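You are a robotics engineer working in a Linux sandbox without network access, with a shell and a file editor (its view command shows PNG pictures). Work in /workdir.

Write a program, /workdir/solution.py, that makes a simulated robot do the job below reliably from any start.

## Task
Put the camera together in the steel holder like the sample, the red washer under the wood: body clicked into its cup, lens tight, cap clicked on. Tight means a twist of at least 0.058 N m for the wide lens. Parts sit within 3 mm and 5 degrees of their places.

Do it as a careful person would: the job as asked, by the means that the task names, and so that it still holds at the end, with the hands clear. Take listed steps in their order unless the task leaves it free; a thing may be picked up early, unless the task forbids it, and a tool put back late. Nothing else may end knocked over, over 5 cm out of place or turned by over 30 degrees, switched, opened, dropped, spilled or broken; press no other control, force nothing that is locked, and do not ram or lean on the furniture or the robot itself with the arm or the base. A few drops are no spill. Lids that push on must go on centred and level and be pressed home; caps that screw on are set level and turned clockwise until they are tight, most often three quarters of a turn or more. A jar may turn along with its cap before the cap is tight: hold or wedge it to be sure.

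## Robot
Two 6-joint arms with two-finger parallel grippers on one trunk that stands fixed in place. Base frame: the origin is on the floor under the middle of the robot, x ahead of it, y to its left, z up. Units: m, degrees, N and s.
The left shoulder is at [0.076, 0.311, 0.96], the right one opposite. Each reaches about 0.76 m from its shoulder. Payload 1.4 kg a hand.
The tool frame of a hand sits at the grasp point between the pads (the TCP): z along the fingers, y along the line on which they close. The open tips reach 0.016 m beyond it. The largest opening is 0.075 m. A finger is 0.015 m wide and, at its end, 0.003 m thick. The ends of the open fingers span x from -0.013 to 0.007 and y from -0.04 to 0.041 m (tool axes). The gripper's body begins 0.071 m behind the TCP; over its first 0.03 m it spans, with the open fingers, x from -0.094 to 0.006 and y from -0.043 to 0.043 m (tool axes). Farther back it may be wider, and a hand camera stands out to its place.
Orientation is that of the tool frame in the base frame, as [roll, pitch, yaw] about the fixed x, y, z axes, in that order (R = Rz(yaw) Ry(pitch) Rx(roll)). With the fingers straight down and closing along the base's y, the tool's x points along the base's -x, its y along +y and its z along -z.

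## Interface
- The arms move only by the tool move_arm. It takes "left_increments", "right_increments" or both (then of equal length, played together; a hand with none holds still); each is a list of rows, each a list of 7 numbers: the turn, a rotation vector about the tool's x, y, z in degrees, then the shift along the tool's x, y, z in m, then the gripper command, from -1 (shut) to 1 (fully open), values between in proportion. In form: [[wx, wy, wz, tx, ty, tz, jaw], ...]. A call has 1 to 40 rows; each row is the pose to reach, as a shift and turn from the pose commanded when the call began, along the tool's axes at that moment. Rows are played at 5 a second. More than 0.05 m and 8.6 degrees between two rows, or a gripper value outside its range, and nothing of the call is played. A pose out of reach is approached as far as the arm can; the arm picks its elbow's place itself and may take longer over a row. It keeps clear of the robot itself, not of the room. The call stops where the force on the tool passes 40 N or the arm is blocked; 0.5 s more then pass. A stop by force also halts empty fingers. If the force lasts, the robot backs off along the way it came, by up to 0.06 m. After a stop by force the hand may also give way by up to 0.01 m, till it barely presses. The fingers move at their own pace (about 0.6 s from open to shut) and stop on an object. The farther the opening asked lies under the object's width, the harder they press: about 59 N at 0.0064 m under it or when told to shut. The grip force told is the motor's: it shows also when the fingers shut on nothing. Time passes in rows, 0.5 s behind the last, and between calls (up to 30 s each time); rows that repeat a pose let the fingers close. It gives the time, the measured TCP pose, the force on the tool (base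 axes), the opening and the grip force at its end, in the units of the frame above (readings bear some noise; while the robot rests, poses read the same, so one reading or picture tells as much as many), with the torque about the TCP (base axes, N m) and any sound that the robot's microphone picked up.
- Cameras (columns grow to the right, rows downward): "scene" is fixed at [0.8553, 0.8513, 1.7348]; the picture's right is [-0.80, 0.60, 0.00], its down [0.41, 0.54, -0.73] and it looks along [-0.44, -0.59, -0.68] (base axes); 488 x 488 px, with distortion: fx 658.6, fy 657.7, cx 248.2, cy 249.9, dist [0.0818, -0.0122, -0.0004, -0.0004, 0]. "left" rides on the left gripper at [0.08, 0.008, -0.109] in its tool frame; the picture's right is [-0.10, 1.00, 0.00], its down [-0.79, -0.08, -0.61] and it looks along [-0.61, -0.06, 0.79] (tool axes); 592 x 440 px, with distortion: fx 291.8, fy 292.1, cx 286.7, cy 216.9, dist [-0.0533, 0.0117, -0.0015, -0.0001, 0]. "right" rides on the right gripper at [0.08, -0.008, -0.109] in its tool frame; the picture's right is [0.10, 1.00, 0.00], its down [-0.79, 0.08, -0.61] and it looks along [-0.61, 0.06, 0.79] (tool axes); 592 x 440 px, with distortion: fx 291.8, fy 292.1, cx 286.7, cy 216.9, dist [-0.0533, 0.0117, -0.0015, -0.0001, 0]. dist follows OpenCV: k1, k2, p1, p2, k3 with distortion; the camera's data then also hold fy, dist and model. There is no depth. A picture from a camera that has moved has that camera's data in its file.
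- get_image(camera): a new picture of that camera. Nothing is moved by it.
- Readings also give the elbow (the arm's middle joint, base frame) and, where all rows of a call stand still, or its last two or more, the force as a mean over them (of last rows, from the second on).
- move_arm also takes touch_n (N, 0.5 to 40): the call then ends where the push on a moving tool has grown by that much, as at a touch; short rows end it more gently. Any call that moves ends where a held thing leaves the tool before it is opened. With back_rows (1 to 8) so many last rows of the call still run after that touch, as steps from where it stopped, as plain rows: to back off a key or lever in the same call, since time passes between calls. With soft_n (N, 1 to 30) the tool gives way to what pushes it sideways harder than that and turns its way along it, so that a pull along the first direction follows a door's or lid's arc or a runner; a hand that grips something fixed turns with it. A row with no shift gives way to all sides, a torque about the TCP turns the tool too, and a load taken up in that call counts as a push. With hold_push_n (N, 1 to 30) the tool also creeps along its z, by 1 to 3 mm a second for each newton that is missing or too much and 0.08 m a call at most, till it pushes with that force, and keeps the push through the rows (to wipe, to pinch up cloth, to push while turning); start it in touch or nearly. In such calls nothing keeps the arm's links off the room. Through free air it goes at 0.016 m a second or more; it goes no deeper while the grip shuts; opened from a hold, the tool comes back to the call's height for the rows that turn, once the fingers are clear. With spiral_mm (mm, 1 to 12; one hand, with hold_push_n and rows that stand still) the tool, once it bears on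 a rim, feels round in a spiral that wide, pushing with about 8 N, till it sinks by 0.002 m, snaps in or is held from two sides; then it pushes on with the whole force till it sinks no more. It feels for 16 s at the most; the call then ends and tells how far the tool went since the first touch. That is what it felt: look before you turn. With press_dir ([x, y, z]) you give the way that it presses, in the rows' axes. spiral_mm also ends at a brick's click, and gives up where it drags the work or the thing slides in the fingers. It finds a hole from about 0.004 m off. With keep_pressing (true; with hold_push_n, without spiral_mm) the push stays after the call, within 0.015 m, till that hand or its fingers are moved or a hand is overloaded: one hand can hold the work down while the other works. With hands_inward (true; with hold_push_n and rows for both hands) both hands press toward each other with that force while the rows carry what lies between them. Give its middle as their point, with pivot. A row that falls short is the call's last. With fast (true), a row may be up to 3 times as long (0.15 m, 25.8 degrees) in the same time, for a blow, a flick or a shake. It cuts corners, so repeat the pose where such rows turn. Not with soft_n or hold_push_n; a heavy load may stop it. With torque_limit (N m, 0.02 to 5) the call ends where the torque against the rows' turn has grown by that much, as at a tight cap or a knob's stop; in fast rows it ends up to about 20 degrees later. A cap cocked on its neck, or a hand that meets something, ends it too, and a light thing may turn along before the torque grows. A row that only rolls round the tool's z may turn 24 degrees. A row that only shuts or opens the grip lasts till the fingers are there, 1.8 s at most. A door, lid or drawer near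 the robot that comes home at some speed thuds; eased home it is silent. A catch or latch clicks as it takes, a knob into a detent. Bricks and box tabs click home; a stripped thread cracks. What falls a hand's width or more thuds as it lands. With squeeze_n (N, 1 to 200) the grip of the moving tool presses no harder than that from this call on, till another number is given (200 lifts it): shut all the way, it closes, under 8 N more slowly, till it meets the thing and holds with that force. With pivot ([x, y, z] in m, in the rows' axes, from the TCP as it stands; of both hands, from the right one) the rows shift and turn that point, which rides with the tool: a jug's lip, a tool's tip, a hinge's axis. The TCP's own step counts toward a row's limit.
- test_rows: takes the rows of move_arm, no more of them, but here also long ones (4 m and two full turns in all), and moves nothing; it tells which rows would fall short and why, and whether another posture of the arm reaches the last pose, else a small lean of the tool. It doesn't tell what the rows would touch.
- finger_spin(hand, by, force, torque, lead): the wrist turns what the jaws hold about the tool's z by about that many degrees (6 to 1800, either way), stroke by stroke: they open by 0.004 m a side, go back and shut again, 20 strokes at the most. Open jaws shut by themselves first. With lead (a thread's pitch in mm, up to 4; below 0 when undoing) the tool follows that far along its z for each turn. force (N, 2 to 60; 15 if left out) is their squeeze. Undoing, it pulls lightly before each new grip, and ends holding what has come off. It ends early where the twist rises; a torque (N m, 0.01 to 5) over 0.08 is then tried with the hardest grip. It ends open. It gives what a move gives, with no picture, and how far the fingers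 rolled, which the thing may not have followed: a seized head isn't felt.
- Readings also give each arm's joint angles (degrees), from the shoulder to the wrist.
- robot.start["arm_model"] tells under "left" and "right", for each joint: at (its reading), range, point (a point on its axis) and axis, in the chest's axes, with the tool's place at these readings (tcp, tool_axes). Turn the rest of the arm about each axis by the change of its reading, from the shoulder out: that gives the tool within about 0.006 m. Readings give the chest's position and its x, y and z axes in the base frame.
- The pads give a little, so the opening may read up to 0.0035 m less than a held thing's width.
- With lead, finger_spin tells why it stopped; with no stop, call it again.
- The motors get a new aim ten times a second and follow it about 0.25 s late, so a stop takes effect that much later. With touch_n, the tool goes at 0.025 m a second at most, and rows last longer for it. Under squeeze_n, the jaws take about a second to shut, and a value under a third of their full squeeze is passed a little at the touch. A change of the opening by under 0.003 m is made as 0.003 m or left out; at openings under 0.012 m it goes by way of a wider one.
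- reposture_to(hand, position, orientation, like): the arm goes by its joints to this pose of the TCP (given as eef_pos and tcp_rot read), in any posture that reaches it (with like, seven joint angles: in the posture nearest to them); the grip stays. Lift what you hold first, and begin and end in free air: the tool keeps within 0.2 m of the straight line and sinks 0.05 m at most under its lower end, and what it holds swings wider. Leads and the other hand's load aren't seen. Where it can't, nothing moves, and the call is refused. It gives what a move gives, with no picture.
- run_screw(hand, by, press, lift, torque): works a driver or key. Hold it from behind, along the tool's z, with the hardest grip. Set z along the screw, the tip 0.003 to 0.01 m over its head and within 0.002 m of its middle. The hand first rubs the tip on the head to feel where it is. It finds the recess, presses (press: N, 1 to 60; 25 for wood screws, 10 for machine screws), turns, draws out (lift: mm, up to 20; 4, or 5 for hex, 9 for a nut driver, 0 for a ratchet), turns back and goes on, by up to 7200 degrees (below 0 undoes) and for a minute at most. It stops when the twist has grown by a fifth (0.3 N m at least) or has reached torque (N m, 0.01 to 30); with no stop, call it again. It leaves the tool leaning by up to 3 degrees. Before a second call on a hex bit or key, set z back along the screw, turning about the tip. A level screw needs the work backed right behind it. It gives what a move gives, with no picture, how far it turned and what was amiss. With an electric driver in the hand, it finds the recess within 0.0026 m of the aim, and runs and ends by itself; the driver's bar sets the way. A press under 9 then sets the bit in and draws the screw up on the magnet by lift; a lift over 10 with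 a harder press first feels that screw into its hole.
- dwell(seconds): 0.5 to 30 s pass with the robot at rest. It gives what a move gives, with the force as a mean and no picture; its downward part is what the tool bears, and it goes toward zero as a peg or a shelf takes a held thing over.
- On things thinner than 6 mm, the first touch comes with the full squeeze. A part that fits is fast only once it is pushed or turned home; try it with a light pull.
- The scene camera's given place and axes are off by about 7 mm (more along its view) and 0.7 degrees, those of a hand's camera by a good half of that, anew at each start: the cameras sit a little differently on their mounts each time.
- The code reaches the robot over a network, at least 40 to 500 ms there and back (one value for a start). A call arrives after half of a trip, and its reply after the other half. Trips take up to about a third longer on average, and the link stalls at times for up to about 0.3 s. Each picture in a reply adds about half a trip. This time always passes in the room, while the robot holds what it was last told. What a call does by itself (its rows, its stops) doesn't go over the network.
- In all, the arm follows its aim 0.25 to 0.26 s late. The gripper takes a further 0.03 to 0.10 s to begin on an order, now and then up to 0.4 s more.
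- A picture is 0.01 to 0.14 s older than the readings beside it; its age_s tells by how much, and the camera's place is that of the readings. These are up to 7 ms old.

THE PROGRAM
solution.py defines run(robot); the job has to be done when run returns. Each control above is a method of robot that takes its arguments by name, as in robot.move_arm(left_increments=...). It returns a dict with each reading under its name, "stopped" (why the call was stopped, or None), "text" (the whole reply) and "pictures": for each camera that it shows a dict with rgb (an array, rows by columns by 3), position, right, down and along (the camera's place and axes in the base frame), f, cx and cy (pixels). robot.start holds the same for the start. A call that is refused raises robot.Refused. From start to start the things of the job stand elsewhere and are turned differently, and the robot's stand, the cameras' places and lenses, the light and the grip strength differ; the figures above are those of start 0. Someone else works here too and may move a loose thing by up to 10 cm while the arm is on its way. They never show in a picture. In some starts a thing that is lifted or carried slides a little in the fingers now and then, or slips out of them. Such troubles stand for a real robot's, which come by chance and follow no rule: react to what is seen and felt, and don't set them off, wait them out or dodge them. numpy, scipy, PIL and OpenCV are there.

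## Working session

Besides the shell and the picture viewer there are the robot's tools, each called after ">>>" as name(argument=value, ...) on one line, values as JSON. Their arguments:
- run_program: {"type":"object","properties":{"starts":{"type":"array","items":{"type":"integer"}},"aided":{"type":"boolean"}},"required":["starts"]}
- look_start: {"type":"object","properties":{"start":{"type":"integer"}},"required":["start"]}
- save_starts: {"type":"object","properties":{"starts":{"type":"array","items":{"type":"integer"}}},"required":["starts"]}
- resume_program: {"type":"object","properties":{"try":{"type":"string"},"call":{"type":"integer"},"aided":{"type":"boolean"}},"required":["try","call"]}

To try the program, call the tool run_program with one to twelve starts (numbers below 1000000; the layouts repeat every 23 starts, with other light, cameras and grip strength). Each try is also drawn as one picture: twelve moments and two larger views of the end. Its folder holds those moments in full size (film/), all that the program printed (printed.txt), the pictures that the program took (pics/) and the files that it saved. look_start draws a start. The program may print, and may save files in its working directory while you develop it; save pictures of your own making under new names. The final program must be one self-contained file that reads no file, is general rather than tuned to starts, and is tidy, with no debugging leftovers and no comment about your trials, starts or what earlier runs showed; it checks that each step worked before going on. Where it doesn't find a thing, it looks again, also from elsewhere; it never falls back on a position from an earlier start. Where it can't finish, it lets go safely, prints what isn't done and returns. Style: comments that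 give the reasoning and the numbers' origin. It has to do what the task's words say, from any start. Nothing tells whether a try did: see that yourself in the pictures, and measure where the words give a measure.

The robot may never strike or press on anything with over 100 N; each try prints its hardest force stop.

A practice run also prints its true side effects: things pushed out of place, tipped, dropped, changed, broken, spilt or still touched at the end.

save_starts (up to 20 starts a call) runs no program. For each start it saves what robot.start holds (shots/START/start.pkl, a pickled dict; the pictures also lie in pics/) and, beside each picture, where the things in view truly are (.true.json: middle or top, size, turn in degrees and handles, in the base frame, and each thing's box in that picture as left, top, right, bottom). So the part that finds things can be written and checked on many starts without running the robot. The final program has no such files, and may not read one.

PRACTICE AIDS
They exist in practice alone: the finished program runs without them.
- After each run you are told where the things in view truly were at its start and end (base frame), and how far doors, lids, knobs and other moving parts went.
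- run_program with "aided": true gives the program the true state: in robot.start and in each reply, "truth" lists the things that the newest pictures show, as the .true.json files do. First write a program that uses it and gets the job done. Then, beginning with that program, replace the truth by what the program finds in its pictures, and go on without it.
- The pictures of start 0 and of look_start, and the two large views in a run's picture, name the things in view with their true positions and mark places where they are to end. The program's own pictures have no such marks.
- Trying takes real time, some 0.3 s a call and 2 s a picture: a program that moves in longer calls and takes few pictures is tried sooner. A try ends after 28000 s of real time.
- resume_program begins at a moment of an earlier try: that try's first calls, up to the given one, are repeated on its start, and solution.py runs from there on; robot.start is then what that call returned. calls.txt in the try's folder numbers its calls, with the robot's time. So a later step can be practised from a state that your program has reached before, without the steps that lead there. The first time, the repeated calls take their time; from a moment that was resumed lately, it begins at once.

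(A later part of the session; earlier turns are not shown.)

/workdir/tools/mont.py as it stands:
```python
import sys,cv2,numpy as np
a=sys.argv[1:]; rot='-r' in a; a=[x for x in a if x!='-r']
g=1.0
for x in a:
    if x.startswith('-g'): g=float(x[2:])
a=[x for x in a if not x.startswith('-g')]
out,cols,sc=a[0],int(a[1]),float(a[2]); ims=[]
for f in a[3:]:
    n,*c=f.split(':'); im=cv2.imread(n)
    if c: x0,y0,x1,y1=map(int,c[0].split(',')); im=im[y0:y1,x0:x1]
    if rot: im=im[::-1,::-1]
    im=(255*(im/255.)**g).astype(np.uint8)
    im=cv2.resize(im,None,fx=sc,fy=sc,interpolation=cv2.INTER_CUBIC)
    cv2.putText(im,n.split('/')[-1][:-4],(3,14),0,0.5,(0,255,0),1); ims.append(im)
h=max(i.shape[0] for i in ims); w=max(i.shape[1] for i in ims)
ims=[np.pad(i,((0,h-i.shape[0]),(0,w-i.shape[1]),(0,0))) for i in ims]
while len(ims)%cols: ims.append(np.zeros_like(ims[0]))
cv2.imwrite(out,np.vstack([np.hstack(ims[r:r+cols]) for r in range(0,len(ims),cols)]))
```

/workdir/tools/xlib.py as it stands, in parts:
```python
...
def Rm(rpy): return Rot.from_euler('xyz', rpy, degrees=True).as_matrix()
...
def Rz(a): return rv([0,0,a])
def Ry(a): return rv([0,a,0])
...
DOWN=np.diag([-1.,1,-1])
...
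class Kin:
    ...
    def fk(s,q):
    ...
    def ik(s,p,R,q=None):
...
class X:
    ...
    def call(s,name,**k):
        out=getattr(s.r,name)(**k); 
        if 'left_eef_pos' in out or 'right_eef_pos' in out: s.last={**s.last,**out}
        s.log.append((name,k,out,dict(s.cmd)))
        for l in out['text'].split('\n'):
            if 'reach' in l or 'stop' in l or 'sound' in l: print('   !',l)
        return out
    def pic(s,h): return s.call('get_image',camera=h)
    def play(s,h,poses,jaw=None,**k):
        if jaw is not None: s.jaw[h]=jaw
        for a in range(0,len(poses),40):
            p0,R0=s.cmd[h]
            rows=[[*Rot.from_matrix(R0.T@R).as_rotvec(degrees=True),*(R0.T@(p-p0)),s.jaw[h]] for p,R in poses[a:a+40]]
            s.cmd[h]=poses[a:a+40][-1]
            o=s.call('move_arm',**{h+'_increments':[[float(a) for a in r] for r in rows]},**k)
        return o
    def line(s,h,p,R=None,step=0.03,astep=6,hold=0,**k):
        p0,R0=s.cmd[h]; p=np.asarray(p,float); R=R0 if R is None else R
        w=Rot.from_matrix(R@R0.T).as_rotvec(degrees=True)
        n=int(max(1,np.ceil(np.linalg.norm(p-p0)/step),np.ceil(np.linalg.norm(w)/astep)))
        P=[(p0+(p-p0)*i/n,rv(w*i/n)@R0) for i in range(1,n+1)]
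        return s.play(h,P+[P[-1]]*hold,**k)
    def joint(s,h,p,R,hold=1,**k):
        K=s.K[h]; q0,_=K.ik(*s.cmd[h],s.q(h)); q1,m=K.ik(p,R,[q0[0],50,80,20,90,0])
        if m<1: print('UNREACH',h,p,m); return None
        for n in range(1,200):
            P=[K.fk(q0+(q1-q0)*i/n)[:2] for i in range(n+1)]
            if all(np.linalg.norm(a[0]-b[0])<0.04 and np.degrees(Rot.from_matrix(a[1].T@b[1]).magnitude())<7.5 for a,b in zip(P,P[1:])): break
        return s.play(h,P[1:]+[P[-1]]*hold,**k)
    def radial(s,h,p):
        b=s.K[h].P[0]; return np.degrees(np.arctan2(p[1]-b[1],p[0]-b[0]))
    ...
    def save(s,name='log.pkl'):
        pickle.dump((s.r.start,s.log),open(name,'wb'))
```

View /workdir/view/a.png

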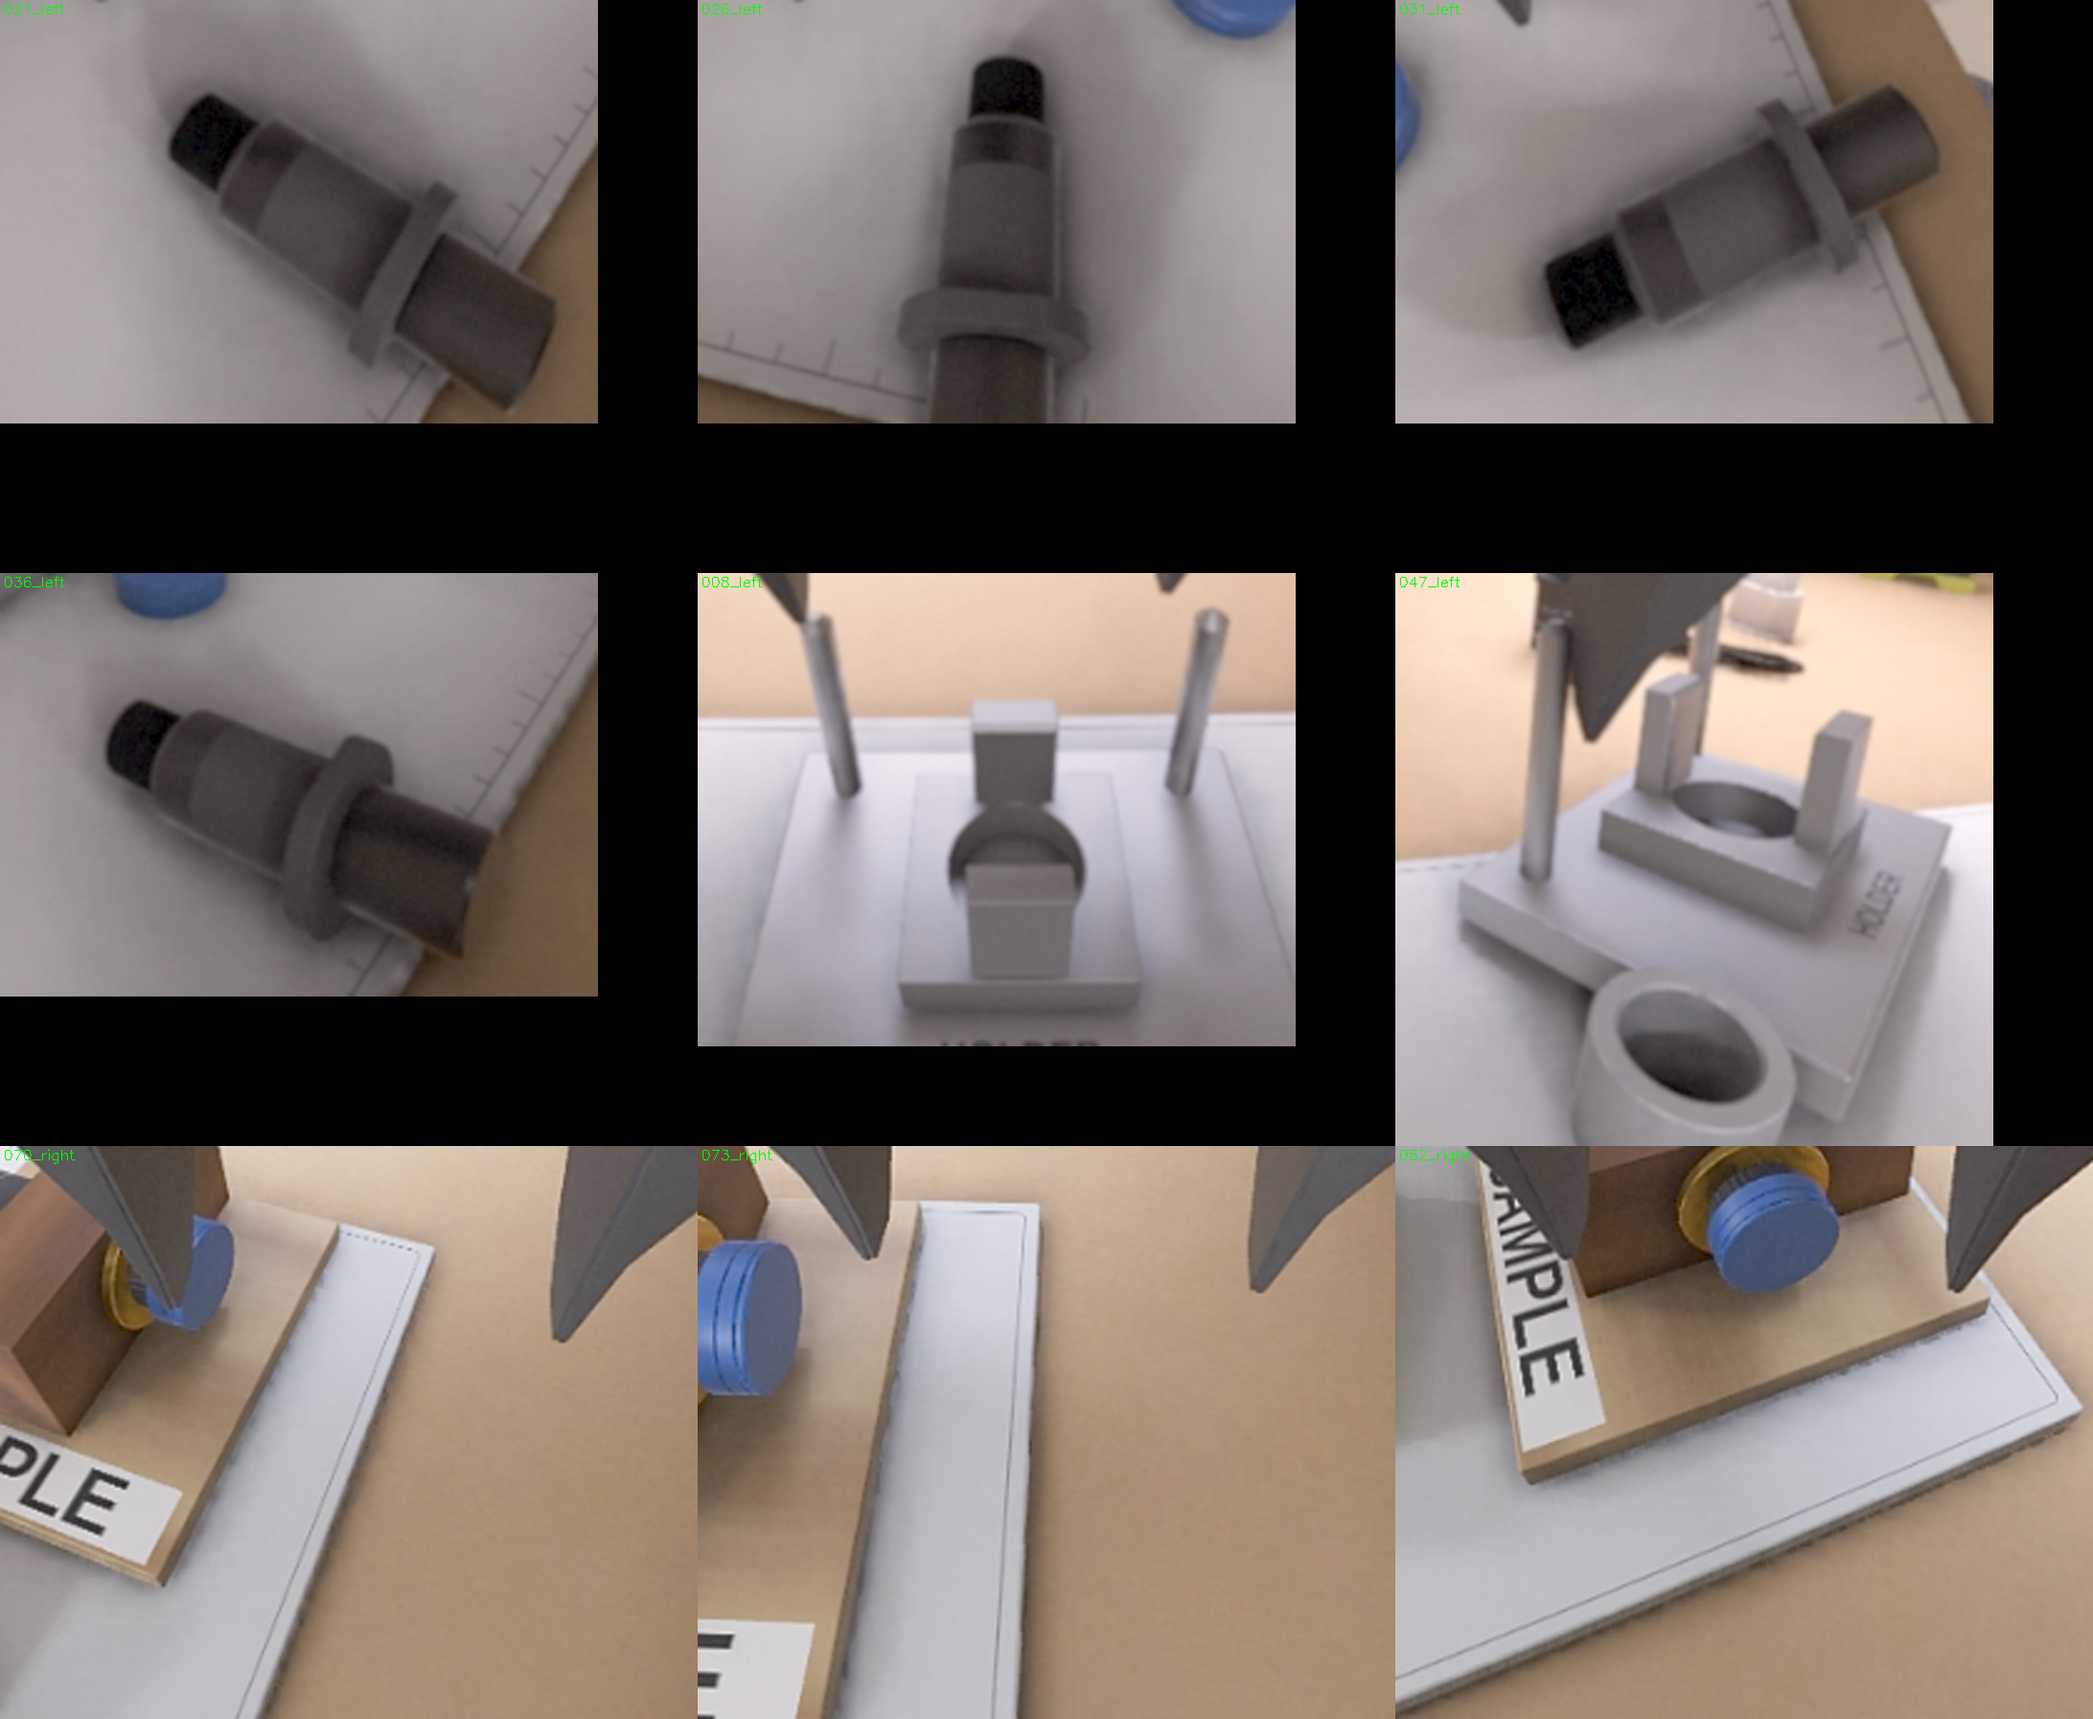

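```bash
cd /workdir && cat tools/xlib.py > solution.py; cat >> solution.py <<'EOF'
def run(robot):
    x=X(robot)
    T={t['name']:np.array(t['centre']) for t in robot.start['truth']}
    B=T['red washer']+[.055,-.205,0]; H=np.array([B[0]+.06,B[1],0.795])
    h='left'; K=x.K[h]
    x.joint('right',np.array([0.25,-0.42,0.98]),Rz(-30)@DOWN)
    R=Rz(x.radial(h,H))@Ry(-45)@DOWN
    p=H+[-0.06,0.02,0.11]
    x.joint(h,p+[-0.05,0,0.04],R)
    x.joint(h,p,R,hold=3)
    q0,m=K.ik(p,R,x.q(h)); print(q0,m)
    x.pic(h)
    seq=list(range(1,9))+list(range(7,-9,-1))+list(range(-7,9))
    for i,a in enumerate(seq):
        q=q0+a*np.array([.3,.25,-.3,.5,.5,.5])
        x.play(h,[K.fk(q)[:2]]*2)
        if i%2==1: x.pic(h)
    for i in range(3): x.call('dwell',seconds=2)
    # decaying dither
    for rep in range(4):
        q1=q0+np.random.RandomState(rep).uniform(-1,1,6)*2
        P=[K.fk(q1+np.array([1.3,1.3,1.3,2,2,2])*(1-k/12)*(-1)**k)[:2] for k in range(12) for _ in range(2)]
        x.play(h,P+[K.fk(q1)[:2]]*2)
        x.pic(h)
    x.pic('scene')
    x.save()
EOF
```

```text
(no output)
```

>>> run_program(starts=[5], aided=true)

```text
start 5: the program crashed; ended at 57 s after 68 calls; force stops 0; side effects: none; picture: runs/006_start5/film.png
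truly, at the start (base frame, m): grooved cup middle [0.498, 0.087, 0.776], turned -115.0 degrees; red washer middle [0.54, 0.265, 0.767], turned -90.0 degrees; door piece middle [0.533, -0.09, 0.775], turned -90.0 degrees; brass plate middle [0.635, 0.27, 0.767], turned -90.0 degrees; camera body middle [0.468, 0.151, 0.769], turned -77.0 degrees; wide lens middle [0.501, 0.024, 0.766], turned 32.0 degrees; lens cap middle [0.471, -0.08, 0.764], turned -140.0 degrees; camera sample middle [0.643, -0.13, 0.788], turned -90.0 degrees; white kit board middle [0.595, 0.06, 0.766], turned -90.0 degrees
truly, at the end (base frame, m): grooved cup middle [0.498, 0.087, 0.776], turned -115.0 degrees; red washer middle [0.54, 0.265, 0.767], turned -90.0 degrees; door piece middle [0.533, -0.09, 0.775], turned -90.0 degrees; brass plate middle [0.635, 0.27, 0.767], turned -90.0 degrees; camera body middle [0.468, 0.151, 0.769], turned -77.0 degrees; wide lens middle [0.501, 0.024, 0.766], turned 32.0 degrees; lens cap middle [0.471, -0.08, 0.764], turned -140.0 degrees; white kit board middle [0.595, 0.06, 0.766], turned -90.0 degrees; camera holder middle [0.655, 0.06, 0.795], turned -90.0 degrees; camera sample middle [0.643, -0.13, 0.788], turned -90.0 degrees; camera antenna middle [0.888, 0.2, 0.817], turned to 1.3 degrees (shut 0.0, open 90.0); usb cable middle [0.887, 0.133, 0.755]; fisheye lens middle [0.901, 0.208, 0.835], turned -90.0 degrees; focus ring middle [0.901, 0.208, 0.824], turned to 60.0 degrees (shut 0.0, open 120.0); door camera middle [0.901, 0.208, 0.792], turned -152.0 degrees; big usb plug middle [0.903, 0.167, 0.754], turned -19.0 degrees
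truly, parts that move: left mouse button turns from 0 (shut) to 2 (open) degrees: -0 at the start, -0 to -0 on the way, -0 at the end; right mouse button turns from 0 (shut) to 2 (open) degrees: -0 at the start, -0 to -0 on the way, -0 at the end; camera antenna turns from 0 (shut) to 90 (open) degrees: 1.3 at the start, 1.3 to 1.3 on the way, 1.3 at the end; focus ring turns from 0 (shut) to 120 (open) degrees: 60 at the start, 60 to 60 on the way, 60 at the end
[22.41858453 40.9491688  75.00290477 19.04392502 90.31785102  0.31442405] 68.95607497650614
Traceback (most recent call last):
  File "solution.py", line 116, in run
    x.play(h,P+[K.fk(q1)[:2]]*2)
    ~~~~~~^^^^^^^^^^^^^^^^^^^^^^
  File "solution.py", line 62, in play
    o=s.call('move_arm',**{h+'_increments':[[float(a) for a in r] for r in rows]},**k)
  File "solution.py", line 49, in call
    out=getattr(s.r,name)(**k);
Refused: row 3 steps farther than a row can; nothing moved
```

```bash
cd /workdir && cat > tools/an1.py <<'EOF'
import sys; sys.path.insert(0,'tools')
from xlib import *
np.set_printoptions(precision=2,suppress=True,linewidth=200,floatmode='fixed',sign=' ')
st,log=pickle.load(open(sys.argv[1]+'/log.pkl','rb'))
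h=sys.argv[2]; K=Kin(st,h); q0=None
for i,(n,a,o,c) in enumerate(log):
    if n=='get_image' or i<2: continue
    qr=np.array(o[h+'_joint angles'])[[0,1,3,4,5,6]]
    q,_=K.ik(np.array(o[h+'_eef_pos']),Rm(o[h+'_tcp_rot']),qr); qc,_=K.ik(*c[h],qr)
    if q0 is None: q0=qc; print(q,qr)
    J=K.fk(q)[2]; tau=J.T@np.r_[o[h+'_wrist_force'],o[h+'_wrist_torque']]
    print(i,'cmd',(qc-q0)[1].round(2),'q',q-q0,'e',qc-q,'tau',tau)
EOF
python3 tools/an1.py runs/006_start5 left
```

```text
Traceback (most recent call last):
  File "/workdir/tools/an1.py", line 4, in <module>
    st,log=pickle.load(open(sys.argv[1]+'/log.pkl','rb'))
                       ~~~~^^^^^^^^^^^^^^^^^^^^^^^^^^^^^
FileNotFoundError: [Errno 2] No such file or directory: 'runs/006_start5/log.pkl'
```

```bash
cd /workdir && python3 - <<'EOF'
s=open('solution.py').read()
s=s.replace("np.array([1.3,1.3,1.3,2,2,2])","np.array([1.3,1.3,-1.3,2,2,2])")
s=s.replace("def run(robot):\n    x=X(robot)\n","def run(robot):\n    x=X(robot)\n    try: body(x,robot)\n    finally: x.save()\ndef body(x,robot):\n")
s=s.replace("x.play(h,P+[K.fk(q1)[:2]]*2)","x.play(h,[K.fk(q1)[:2]]+P+[K.fk(q1)[:2]]*2,fast=True)")
open('solution.py','w').write(s)
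EOF
```

```text
(no output)
```

>>> run_program(starts=[5], aided=true)

```text
start 5: the program ran to its end; ended at 82 s after 76 calls; force stops 0; side effects: none; picture: runs/007_start5/film.png
truly, at the start (base frame, m): grooved cup middle [0.498, 0.087, 0.776], turned -115.0 degrees; red washer middle [0.54, 0.265, 0.767], turned -90.0 degrees; door piece middle [0.533, -0.09, 0.775], turned -90.0 degrees; brass plate middle [0.635, 0.27, 0.767], turned -90.0 degrees; camera body middle [0.468, 0.151, 0.769], turned -77.0 degrees; wide lens middle [0.501, 0.024, 0.766], turned 32.0 degrees; lens cap middle [0.471, -0.08, 0.764], turned -140.0 degrees; camera sample middle [0.643, -0.13, 0.788], turned -90.0 degrees; white kit board middle [0.595, 0.06, 0.766], turned -90.0 degrees
truly, at the end (base frame, m): grooved cup middle [0.498, 0.087, 0.776], turned -115.0 degrees; red washer middle [0.54, 0.265, 0.767], turned -90.0 degrees; door piece middle [0.533, -0.09, 0.775], turned -90.0 degrees; brass plate middle [0.635, 0.27, 0.767], turned -90.0 degrees; camera body middle [0.468, 0.151, 0.769], turned -77.0 degrees; wide lens middle [0.501, 0.024, 0.766], turned 32.0 degrees; lens cap middle [0.471, -0.08, 0.764], turned -140.0 degrees; camera holder middle [0.655, 0.06, 0.795], turned -90.0 degrees; white kit board middle [0.595, 0.06, 0.766], turned -90.0 degrees; camera sample middle [0.643, -0.13, 0.788], turned -90.0 degrees; camera antenna middle [0.888, 0.2, 0.817], turned to 1.3 degrees (shut 0.0, open 90.0); usb cable middle [0.887, 0.133, 0.755]; fisheye lens middle [0.901, 0.208, 0.835], turned -90.0 degrees; focus ring middle [0.901, 0.208, 0.824], turned to 60.0 degrees (shut 0.0, open 120.0); door camera middle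 [0.901, 0.208, 0.792], turned -152.0 degrees; big usb plug middle [0.903, 0.167, 0.754], turned -19.0 degrees
truly, parts that move: left mouse button turns from 0 (shut) to 2 (open) degrees: -0 at the start, -0 to -0 on the way, -0 at the end; right mouse button turns from 0 (shut) to 2 (open) degrees: -0 at the start, -0 to -0 on the way, -0 at the end; camera antenna turns from 0 (shut) to 90 (open) degrees: 1.3 at the start, 1.3 to 1.3 on the way, 1.3 at the end; focus ring turns from 0 (shut) to 120 (open) degrees: 60 at the start, 60 to 60 on the way, 60 at the end
[22.41858441 40.94916158 75.00292118 19.0439105  90.31785056  0.31442437] 68.95608949587483
```

```bash
cd /workdir && python3 tools/an1.py runs/007_start5 left
```

```text
[ 22.62  39.82  76.21  18.77  90.71   0.51] [ 22.60  39.90  76.10  18.90  90.70   0.50]
2 cmd 0.0 q [ 0.21 -1.13  1.21 -0.28  0.40  0.19] e [-0.21  1.13 -1.21  0.28 -0.40 -0.19] tau [-0.02  0.94  1.95  1.36  0.04  0.04]
4 cmd 0.25 q [ 0.33 -0.65  0.52  0.03  0.53  0.43] e [-0.03  0.90 -0.82  0.47 -0.03  0.07] tau [-0.04  0.07  1.16  0.96  0.01 -0.05]
5 cmd 0.5 q [ 0.43 -0.44  0.16  0.58  0.46  0.57] e [ 0.17  0.94 -0.76  0.42  0.54  0.43] tau [ 0.20  0.52  1.56  1.15 -0.09  0.01]
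7 cmd 0.75 q [ 0.64  0.08 -0.52  1.26  1.32  1.16] e [ 0.26  0.67 -0.38  0.24  0.18  0.34] tau [ 0.30  0.89  1.68  1.13 -0.09 -0.01]
8 cmd 1.0 q [ 0.80  0.10 -0.55  1.58  1.47  1.64] e [ 0.40  0.90 -0.65  0.42  0.53  0.36] tau [-0.18  0.58  1.25  0.88  0.03 -0.05]
10 cmd 1.25 q [ 1.22  0.41 -0.83  1.98  2.08  1.89] e [ 0.28  0.84 -0.67  0.52  0.42  0.61] tau [-0.58  1.05  1.97  1.35  0.17 -0.12]
11 cmd 1.5 q [ 1.50  0.63 -1.22  2.57  2.53  2.40] e [ 0.30  0.87 -0.58  0.43  0.47  0.60] tau [-0.07  1.03  1.68  1.10 -0.00 -0.05]
13 cmd 1.75 q [ 1.92  0.81 -1.33  3.05  3.49  3.18] e [ 0.18  0.94 -0.77  0.45  0.01  0.32] tau [-0.54  0.55  1.39  1.03  0.16 -0.09]
14 cmd 2.0 q [ 2.07  1.07 -1.65  3.53  3.60  3.68] e [ 0.33  0.93 -0.75  0.47  0.40  0.32] tau [ 0.06  0.86  1.31  0.84 -0.05 -0.06]
16 cmd 1.75 q [ 1.97  1.16 -1.87  3.25  3.46  3.58] e [ 0.13  0.59 -0.23  0.25  0.04 -0.08] tau [-0.38  0.19  0.04 -0.01  0.12 -0.03]
17 cmd 1.5 q [ 1.77  1.17 -1.79  2.93  3.20  3.27] e [ 0.03  0.33 -0.01  0.07 -0.20 -0.27] tau [ 0.19 -0.45 -0.32 -0.12 -0.04  0.05]
19 cmd 1.25 q [ 1.66  1.13 -1.72  2.87  2.79  2.83] e [-0.16  0.12  0.22 -0.37 -0.29 -0.33] tau [ 0.19 -0.72 -0.45 -0.14 -0.03  0.07]
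20 cmd 1.0 q [ 1.49  1.10 -1.68  2.46  2.69  2.47] e [-0.29 -0.10  0.48 -0.46 -0.69 -0.47] tau [-0.07 -0.27 -0.70 -0.50  0.02  0.01]
22 cmd 0.75 q [ 1.15  1.04 -1.29  1.90  2.05  1.55] e [-0.25 -0.29  0.39 -0.40 -0.55 -0.05] tau [ 0.66 -0.38 -1.03 -0.77 -0.17  0.07]
23 cmd 0.5 q [ 0.85  1.10 -1.26  1.59  1.35  1.33] e [-0.25 -0.60  0.66 -0.59 -0.35 -0.33] tau [ 0.37 -0.65 -1.50 -1.06 -0.07  0.05]
25 cmd 0.25 q [ 0.72  1.04 -0.83  0.91  1.22  0.86] e [-0.42 -0.79  0.53 -0.41 -0.72 -0.36] tau [ 0.89 -0.21 -1.00 -0.78 -0.23  0.13]
26 cmd 0.0 q [ 0.23  1.02 -0.67  0.55  0.48  0.51] e [-0.23 -1.02  0.66 -0.55 -0.48 -0.51] tau [ 0.25  0.07 -0.85 -0.74 -0.08 -0.00]
28 cmd -0.25 q [-0.18  0.96 -0.30  0.14 -0.22 -0.22] e [-0.12 -1.21  0.60 -0.64 -0.28 -0.28] tau [ 0.43 -0.22 -1.38 -1.11 -0.11  0.06]
29 cmd -0.5 q [-0.44  0.65  0.09 -0.34 -0.67 -0.47] e [-0.16 -1.15  0.51 -0.66 -0.33 -0.53] tau [-0.06 -0.50 -1.53 -1.15  0.04  0.07]
31 cmd -0.75 q [-0.73  0.37  0.46 -1.02 -1.28 -1.17] e [-0.17 -1.12  0.44 -0.48 -0.22 -0.33] tau [ 0.21 -0.33 -1.29 -0.96 -0.04 -0.00]
32 cmd -1.0 q [-0.96  0.22  0.74 -1.65 -1.63 -1.60] e [-0.24 -1.22  0.46 -0.35 -0.37 -0.40] tau [ 0.38 -0.15 -1.33 -1.08 -0.08  0.06]
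34 cmd -1.25 q [-1.16  0.03  0.82 -1.83 -1.72 -2.15] e [-0.34 -1.28  0.68 -0.67 -0.78 -0.35] tau [ 0.61 -0.17 -1.32 -1.05 -0.15  0.06]
35 cmd -1.5 q [-1.54 -0.37  1.39 -2.68 -2.56 -2.53] e [-0.26 -1.13  0.41 -0.32 -0.44 -0.47] tau [-0.22 -0.42 -1.46 -1.07  0.08  0.02]
37 cmd -1.75 q [-1.68 -0.34  1.28 -2.70 -2.70 -3.03] e [-0.42 -1.41  0.82 -0.80 -0.80 -0.47] tau [ 0.07 -0.11 -1.32 -1.06  0.01  0.05]
38 cmd -2.0 q [-2.25 -0.70  1.55 -3.26 -3.63 -3.45] e [-0.15 -1.30  0.85 -0.74 -0.37 -0.55] tau [ 0.09 -0.40 -1.53 -1.12 -0.01  0.04]
40 cmd -1.75 q [-2.08 -0.65  1.89 -3.46 -3.40 -3.35] e [-0.02 -1.09  0.20 -0.04 -0.10 -0.15] tau [ 0.03 -0.11 -1.17 -0.92  0.01  0.01]
41 cmd -1.5 q [-1.95 -0.70  2.01 -3.15 -3.20 -3.21] e [ 0.15 -0.80 -0.22  0.15  0.20  0.21] tau [-0.26  0.68  0.51  0.21  0.09 -0.04]
43 cmd -1.25 q [-1.81 -0.69  2.10 -3.26 -2.75 -2.97] e [ 0.31 -0.56 -0.60  0.76  0.25  0.47] tau [-0.35  0.07  0.57  0.45  0.09 -0.06]
44 cmd -1.0 q [-1.46 -0.63  1.92 -2.56 -2.26 -2.56] e [ 0.26 -0.37 -0.72  0.56  0.26  0.56] tau [-0.61  0.99  0.93  0.45  0.17 -0.04]
46 cmd -0.75 q [-1.25 -0.67  1.77 -1.97 -1.95 -1.80] e [ 0.35 -0.08 -0.87  0.47  0.45  0.30] tau [-0.15  0.15  0.12  0.07  0.05 -0.05]
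47 cmd -0.5 q [-0.93 -0.66  1.27 -1.40 -1.47 -1.44] e [ 0.33  0.16 -0.67  0.40  0.47  0.44] tau [-0.38  0.96  1.47  0.89  0.10 -0.01]
49 cmd -0.25 q [-0.71 -0.60  0.63 -0.52 -1.08 -0.87] e [ 0.41  0.35 -0.33  0.02  0.58  0.37] tau [ 0.01  0.39  1.15  0.83 -0.01 -0.05]
50 cmd 0.0 q [-0.25 -0.59  0.46 -0.27 -0.34 -0.34] e [ 0.25  0.59 -0.46  0.27  0.34  0.34] tau [-0.73  0.90  1.46  0.94  0.17 -0.06]
52 cmd 0.25 q [ 0.05 -0.36  0.13  0.43  0.32  0.02] e [ 0.25  0.61 -0.43  0.07  0.18  0.48] tau [-0.14  0.33  1.62  1.25  0.00 -0.04]
53 cmd 0.5 q [ 0.30 -0.34  0.07  0.48  0.67  0.48] e [ 0.30  0.84 -0.67  0.52  0.33  0.52] tau [ 0.06  0.23  1.04  0.80 -0.03 -0.07]
55 cmd 0.75 q [ 0.65 -0.00 -0.26  1.09  1.46  1.10] e [ 0.25  0.75 -0.64  0.41  0.04  0.40] tau [ 0.01 -0.02  0.26  0.24 -0.02 -0.08]
56 cmd 1.0 q [ 0.92  0.28 -0.78  1.64  1.51  1.58] e [ 0.28  0.72 -0.42  0.36  0.49  0.42] tau [-0.66  0.20  1.10  0.87  0.20 -0.12]
58 cmd 1.25 q [ 1.12  0.54 -1.14  2.26  2.17  2.11] e [ 0.38  0.71 -0.36  0.24  0.33  0.39] tau [-0.16  0.38  1.15  0.87  0.03 -0.08]
59 cmd 1.5 q [ 1.51  0.85 -1.48  2.81  2.69  2.49] e [ 0.29  0.65 -0.32  0.19  0.31  0.51] tau [-0.05  0.20  0.56  0.41  0.02 -0.09]
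61 cmd 1.75 q [ 1.80  1.13 -2.00  3.58  3.23  3.03] e [ 0.30  0.62 -0.10 -0.08  0.27  0.47] tau [-0.65  0.44  1.21  0.90  0.17 -0.10]
62 cmd 2.0 q [ 2.07  1.30 -2.02  3.78  3.83  3.62] e [ 0.33  0.70 -0.38  0.22  0.17  0.38] tau [-0.27  0.98  2.01  1.43  0.05 -0.12]
64 cmd 2.0 q [ 2.10  1.33 -2.11  3.84  3.78  3.56] e [ 0.30  0.67 -0.29  0.16  0.22  0.44] tau [-0.13  0.56  1.50  1.12  0.03 -0.07]
65 cmd 2.0 q [ 2.11  1.33 -2.16  3.88  3.78  3.57] e [ 0.29  0.67 -0.25  0.12  0.22  0.43] tau [-0.29  0.44  1.24  0.95  0.09 -0.08]
66 cmd 2.0 q [ 2.13  1.35 -2.19  3.90  3.80  3.59] e [ 0.27  0.65 -0.21  0.10  0.20  0.41] tau [ 0.15 -0.03  1.12  1.01 -0.03 -0.06]
67 cmd 0.86 q [ 0.19  1.07  0.41  0.31 -0.09  0.56] e [ 0.01 -0.21 -0.00 -0.13 -0.21  0.02] tau [-0.00  0.67  1.58  1.16 -0.03 -0.00]
69 cmd 0.88 q [-0.33  1.25 -1.93 -1.01 -1.36 -1.49] e [-0.00 -0.37 -0.07  0.22 -0.05 -0.14] tau [ 0.41 -0.04 -0.28 -0.22 -0.13  0.03]
71 cmd -1.9 q [-0.31 -1.95  0.26 -0.41 -0.40 -0.58] e [ 0.05  0.06 -0.07  0.15  0.08 -0.10] tau [ 0.20 -0.65 -0.82 -0.49 -0.06 -0.01]
73 cmd 0.83 q [ 0.24  1.16 -0.52 -0.20  1.88  1.51] e [-0.04 -0.33 -0.31  0.24 -0.31  0.08] tau [ 0.12 -0.07 -0.34 -0.26 -0.01 -0.03]
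```

```bash
cd /workdir
python3 - <<'EOF'
import cv2,numpy as np
def grid(f,box,sc,out):
    im=cv2.imread(f); x0,y0,x1,y1=box
    im=(255*(im/255.)**0.8).astype(np.uint8)
    c=cv2.resize(im[y0:y1,x0:x1],None,fx=sc,fy=sc,interpolation=cv2.INTER_CUBIC)
    for x in range((x0//20+1)*20,x1,20):
        u=int((x-x0+.5)*sc); cv2.line(c,(u,0),(u,8),(0,255,0),1); cv2.putText(c,str(x),(u-12,20),0,.4,(0,160,0),1)
    for y in range((y0//20+1)*20,y1,20):
        v=int((y-y0+.5)*sc); cv2.line(c,(0,v),(8,v),(0,255,0),1); cv2.putText(c,str(y),(10,v+4),0,.4,(0,160,0),1)
    return c
P='runs/005_start13/pics/'
a=grid(P+'005_left.png',(140,0,400,200),4,0); b=grid(P+'047_left.png',(50,20,310,220),4,0)
cv2.imwrite('view/a.png',np.hstack([a,b]))
EOF
ls runs/007_start5/pics | grep png | tr '\n' ' '; python3 tools/mont.py view/b.png 2 1.5 -r runs/007_start5/pics/005_left.png $(ls runs/007_start5/pics/*scene.png | tail -1)
```

```text
000_left.png 000_right.png 000_scene.png 005_left.png 008_left.png 012_left.png 015_left.png 018_left.png 022_left.png 025_left.png 029_left.png 032_left.png 035_left.png 039_left.png 042_left.png 046_left.png 049_left.png 052_left.png 056_left.png 059_left.png 063_left.png 066_left.png 069_left.png 073_left.png 080_left.png 083_left.png 086_left.png 089_left.png 090_scene.png 
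```

View /workdir/view/a.png

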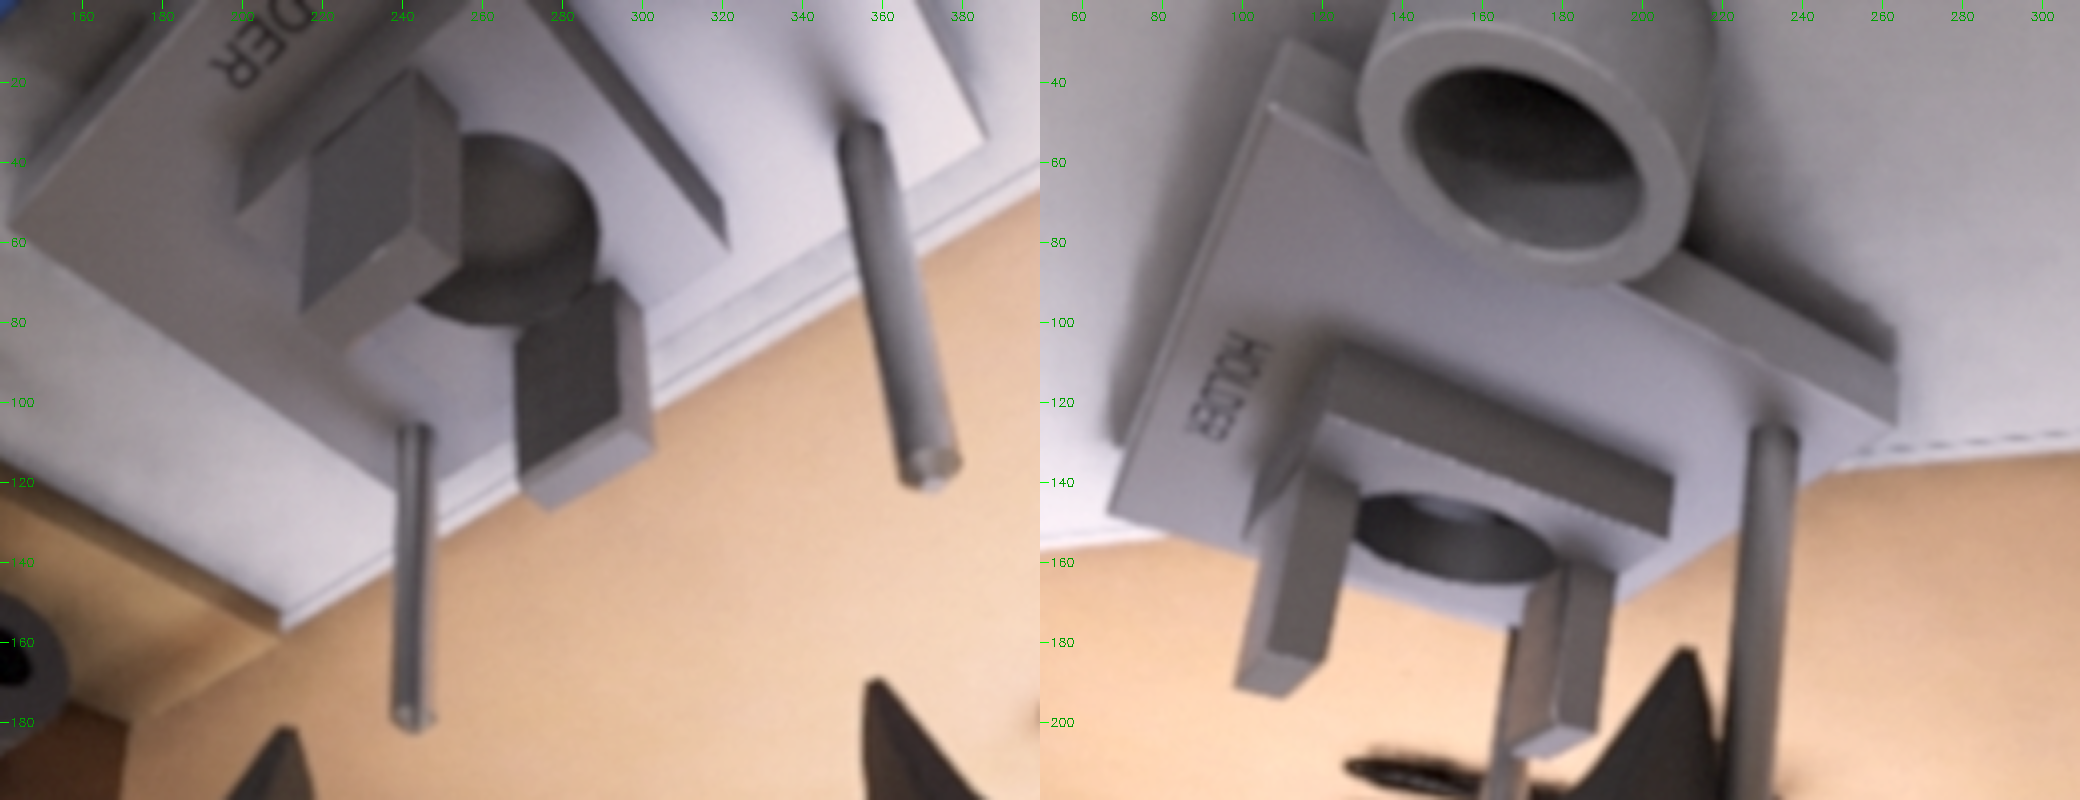

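```bash
cd /workdir && cat > tools/ba0.py <<'EOF'
import numpy as np,json,cv2
from scipy.optimize import least_squares
from scipy.spatial.transform import Rotation as Rot
names='tp bx by bcx hb ui uo uy hu px py'.split()
x0=np.array([10,27,25,0,20,16.5,24,10,48,29,45.])/1000
def pts(v):
    tp,bx,by,bcx,hb,ui,uo,uy,hu,px,py=v
    A=[((-.042,-.06,tp),(8,228)),((.042,.06,tp),(988,138)),((bcx-bx,-by,hb),(237,215)),((bcx+bx,by,hb),(731,251)),((bcx+bx,by,tp),(724,203)),
    ((bcx-uo,-uy,hu),(301,314)),((bcx-uo,uy,hu),(411,228)),((bcx-ui,uy,hu),(461,261)),((bcx-ui,-uy,hu),(350,343)),((bcx-uo,uy,hb),(414,67)),((bcx-uo,-uy,hb),(310,152)),((bcx-ui,uy,hb),(459,114)),
    ((bcx+ui,-uy,hu),(520,481)),((bcx+ui,uy,hu),(622,417)),((bcx+uo,uy,hu),(655,449)),((bcx+uo,-uy,hu),(548,510)),((bcx+ui,uy,hb),(612,281)),((bcx+uo,uy,hb),(643,311)),((bcx+ui,-uy,hb),(514,345)),
    ((px,py,tp),(860,128)),((px,py,.073),(931,468)),((px,-py,tp),(415,430)),((px,-py,.073),(413,719))]
    B=[((-.042,.06,tp),(1271,106)),((-.042,-.06,tp),(1109,512)),((.042,.06,tp),(1897,425)),((-.042,.06,0),(1290,40)),((.042,.06,0),(1897,367)),
    ((bcx-bx,by,hb),(1323,412)),((bcx-bx,-by,hb),(1243,541)),((bcx+bx,by,hb),(1668,539)),((bcx+bx,by,tp),(1674,478)),((bcx-bx,by,tp),(1337,345)),
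    ((bcx-uo,uy,hu),(1272,650)),((bcx-ui,uy,hu),(1327,660)),((bcx-uo,-uy,hu),(1234,688)),((bcx-ui,-uy,hu),(1285,697)),((bcx-uo,uy,hb),(1305,466)),((bcx-ui,uy,hb),(1360,484)),
    ((bcx+ui,uy,hu),(1560,724)),((bcx+uo,uy,hu),(1598,733)),((bcx+ui,-uy,hu),(1510,752)),((bcx+uo,-uy,hu),(1547,758)),((bcx+ui,uy,hb),(1570,560)),((bcx+uo,uy,hb),(1617,572)),((px,py,tp),(1775,432))]
    return [(np.array([a for a,b in A]),np.array([b for a,b in A])/4+[139.5,-.5]),(np.array([a for a,b in B]),(np.array([b for a,b in B])-[1040,0])/4+[49.5,19.5])]
c=json.load(open('runs/005_start13/pics/005_left.json'))
K=np.array([[c['f'],0,c['cx']],[0,c['fy'],c['cy']],[0,0,1]]); D=np.array(c['dist'],float)
P0=[]
for X,u in pts(x0):
    ok,r,t=cv2.solvePnP(X,u,K,D,flags=cv2.SOLVEPNP_SQPNP); P0+=[*r.ravel(),*t.ravel()]
def res(z):
    out=[]
    for i,(X,u) in enumerate(pts(z[:11])):
        p=z[11+6*i:17+6*i]; out.append((cv2.projectPoints(X,p[:3],p[3:],K,D)[0][:,0]-u).ravel())
    return np.concatenate(out)
s=least_squares(res,np.r_[x0,P0],loss='soft_l1',x_scale='jac')
print(dict(zip(names,(s.x[:11]*1000).round(1))),res(s.x).std(),np.abs(res(s.x)).max())
R=Rot.from_rotvec(s.x[11:14]).as_matrix(); pos=-R.T@s.x[14:17]+[.505,.01,.758]
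print(pos,c['position'],Rot.from_matrix(R.T@np.array([c['right'],c['down'],c['along']])).as_rotvec(degrees=True))
EOF
python3 tools/ba0.py
```

```text
{'tp': np.float64(10.5), 'bx': np.float64(25.5), 'by': np.float64(24.4), 'bcx': np.float64(0.0), 'hb': np.float64(23.0), 'ui': np.float64(16.7), 'uo': np.float64(24.0), 'uy': np.float64(9.6), 'hu': np.float64(51.4), 'px': np.float64(29.2), 'py': np.float64(45.8)} 0.8320850009231185 2.116629486909474
[0.41738269 0.08899464 0.92839043] [0.4206, 0.0776, 0.9198] [ 0.40659727  1.01219482 -0.34018009]
```

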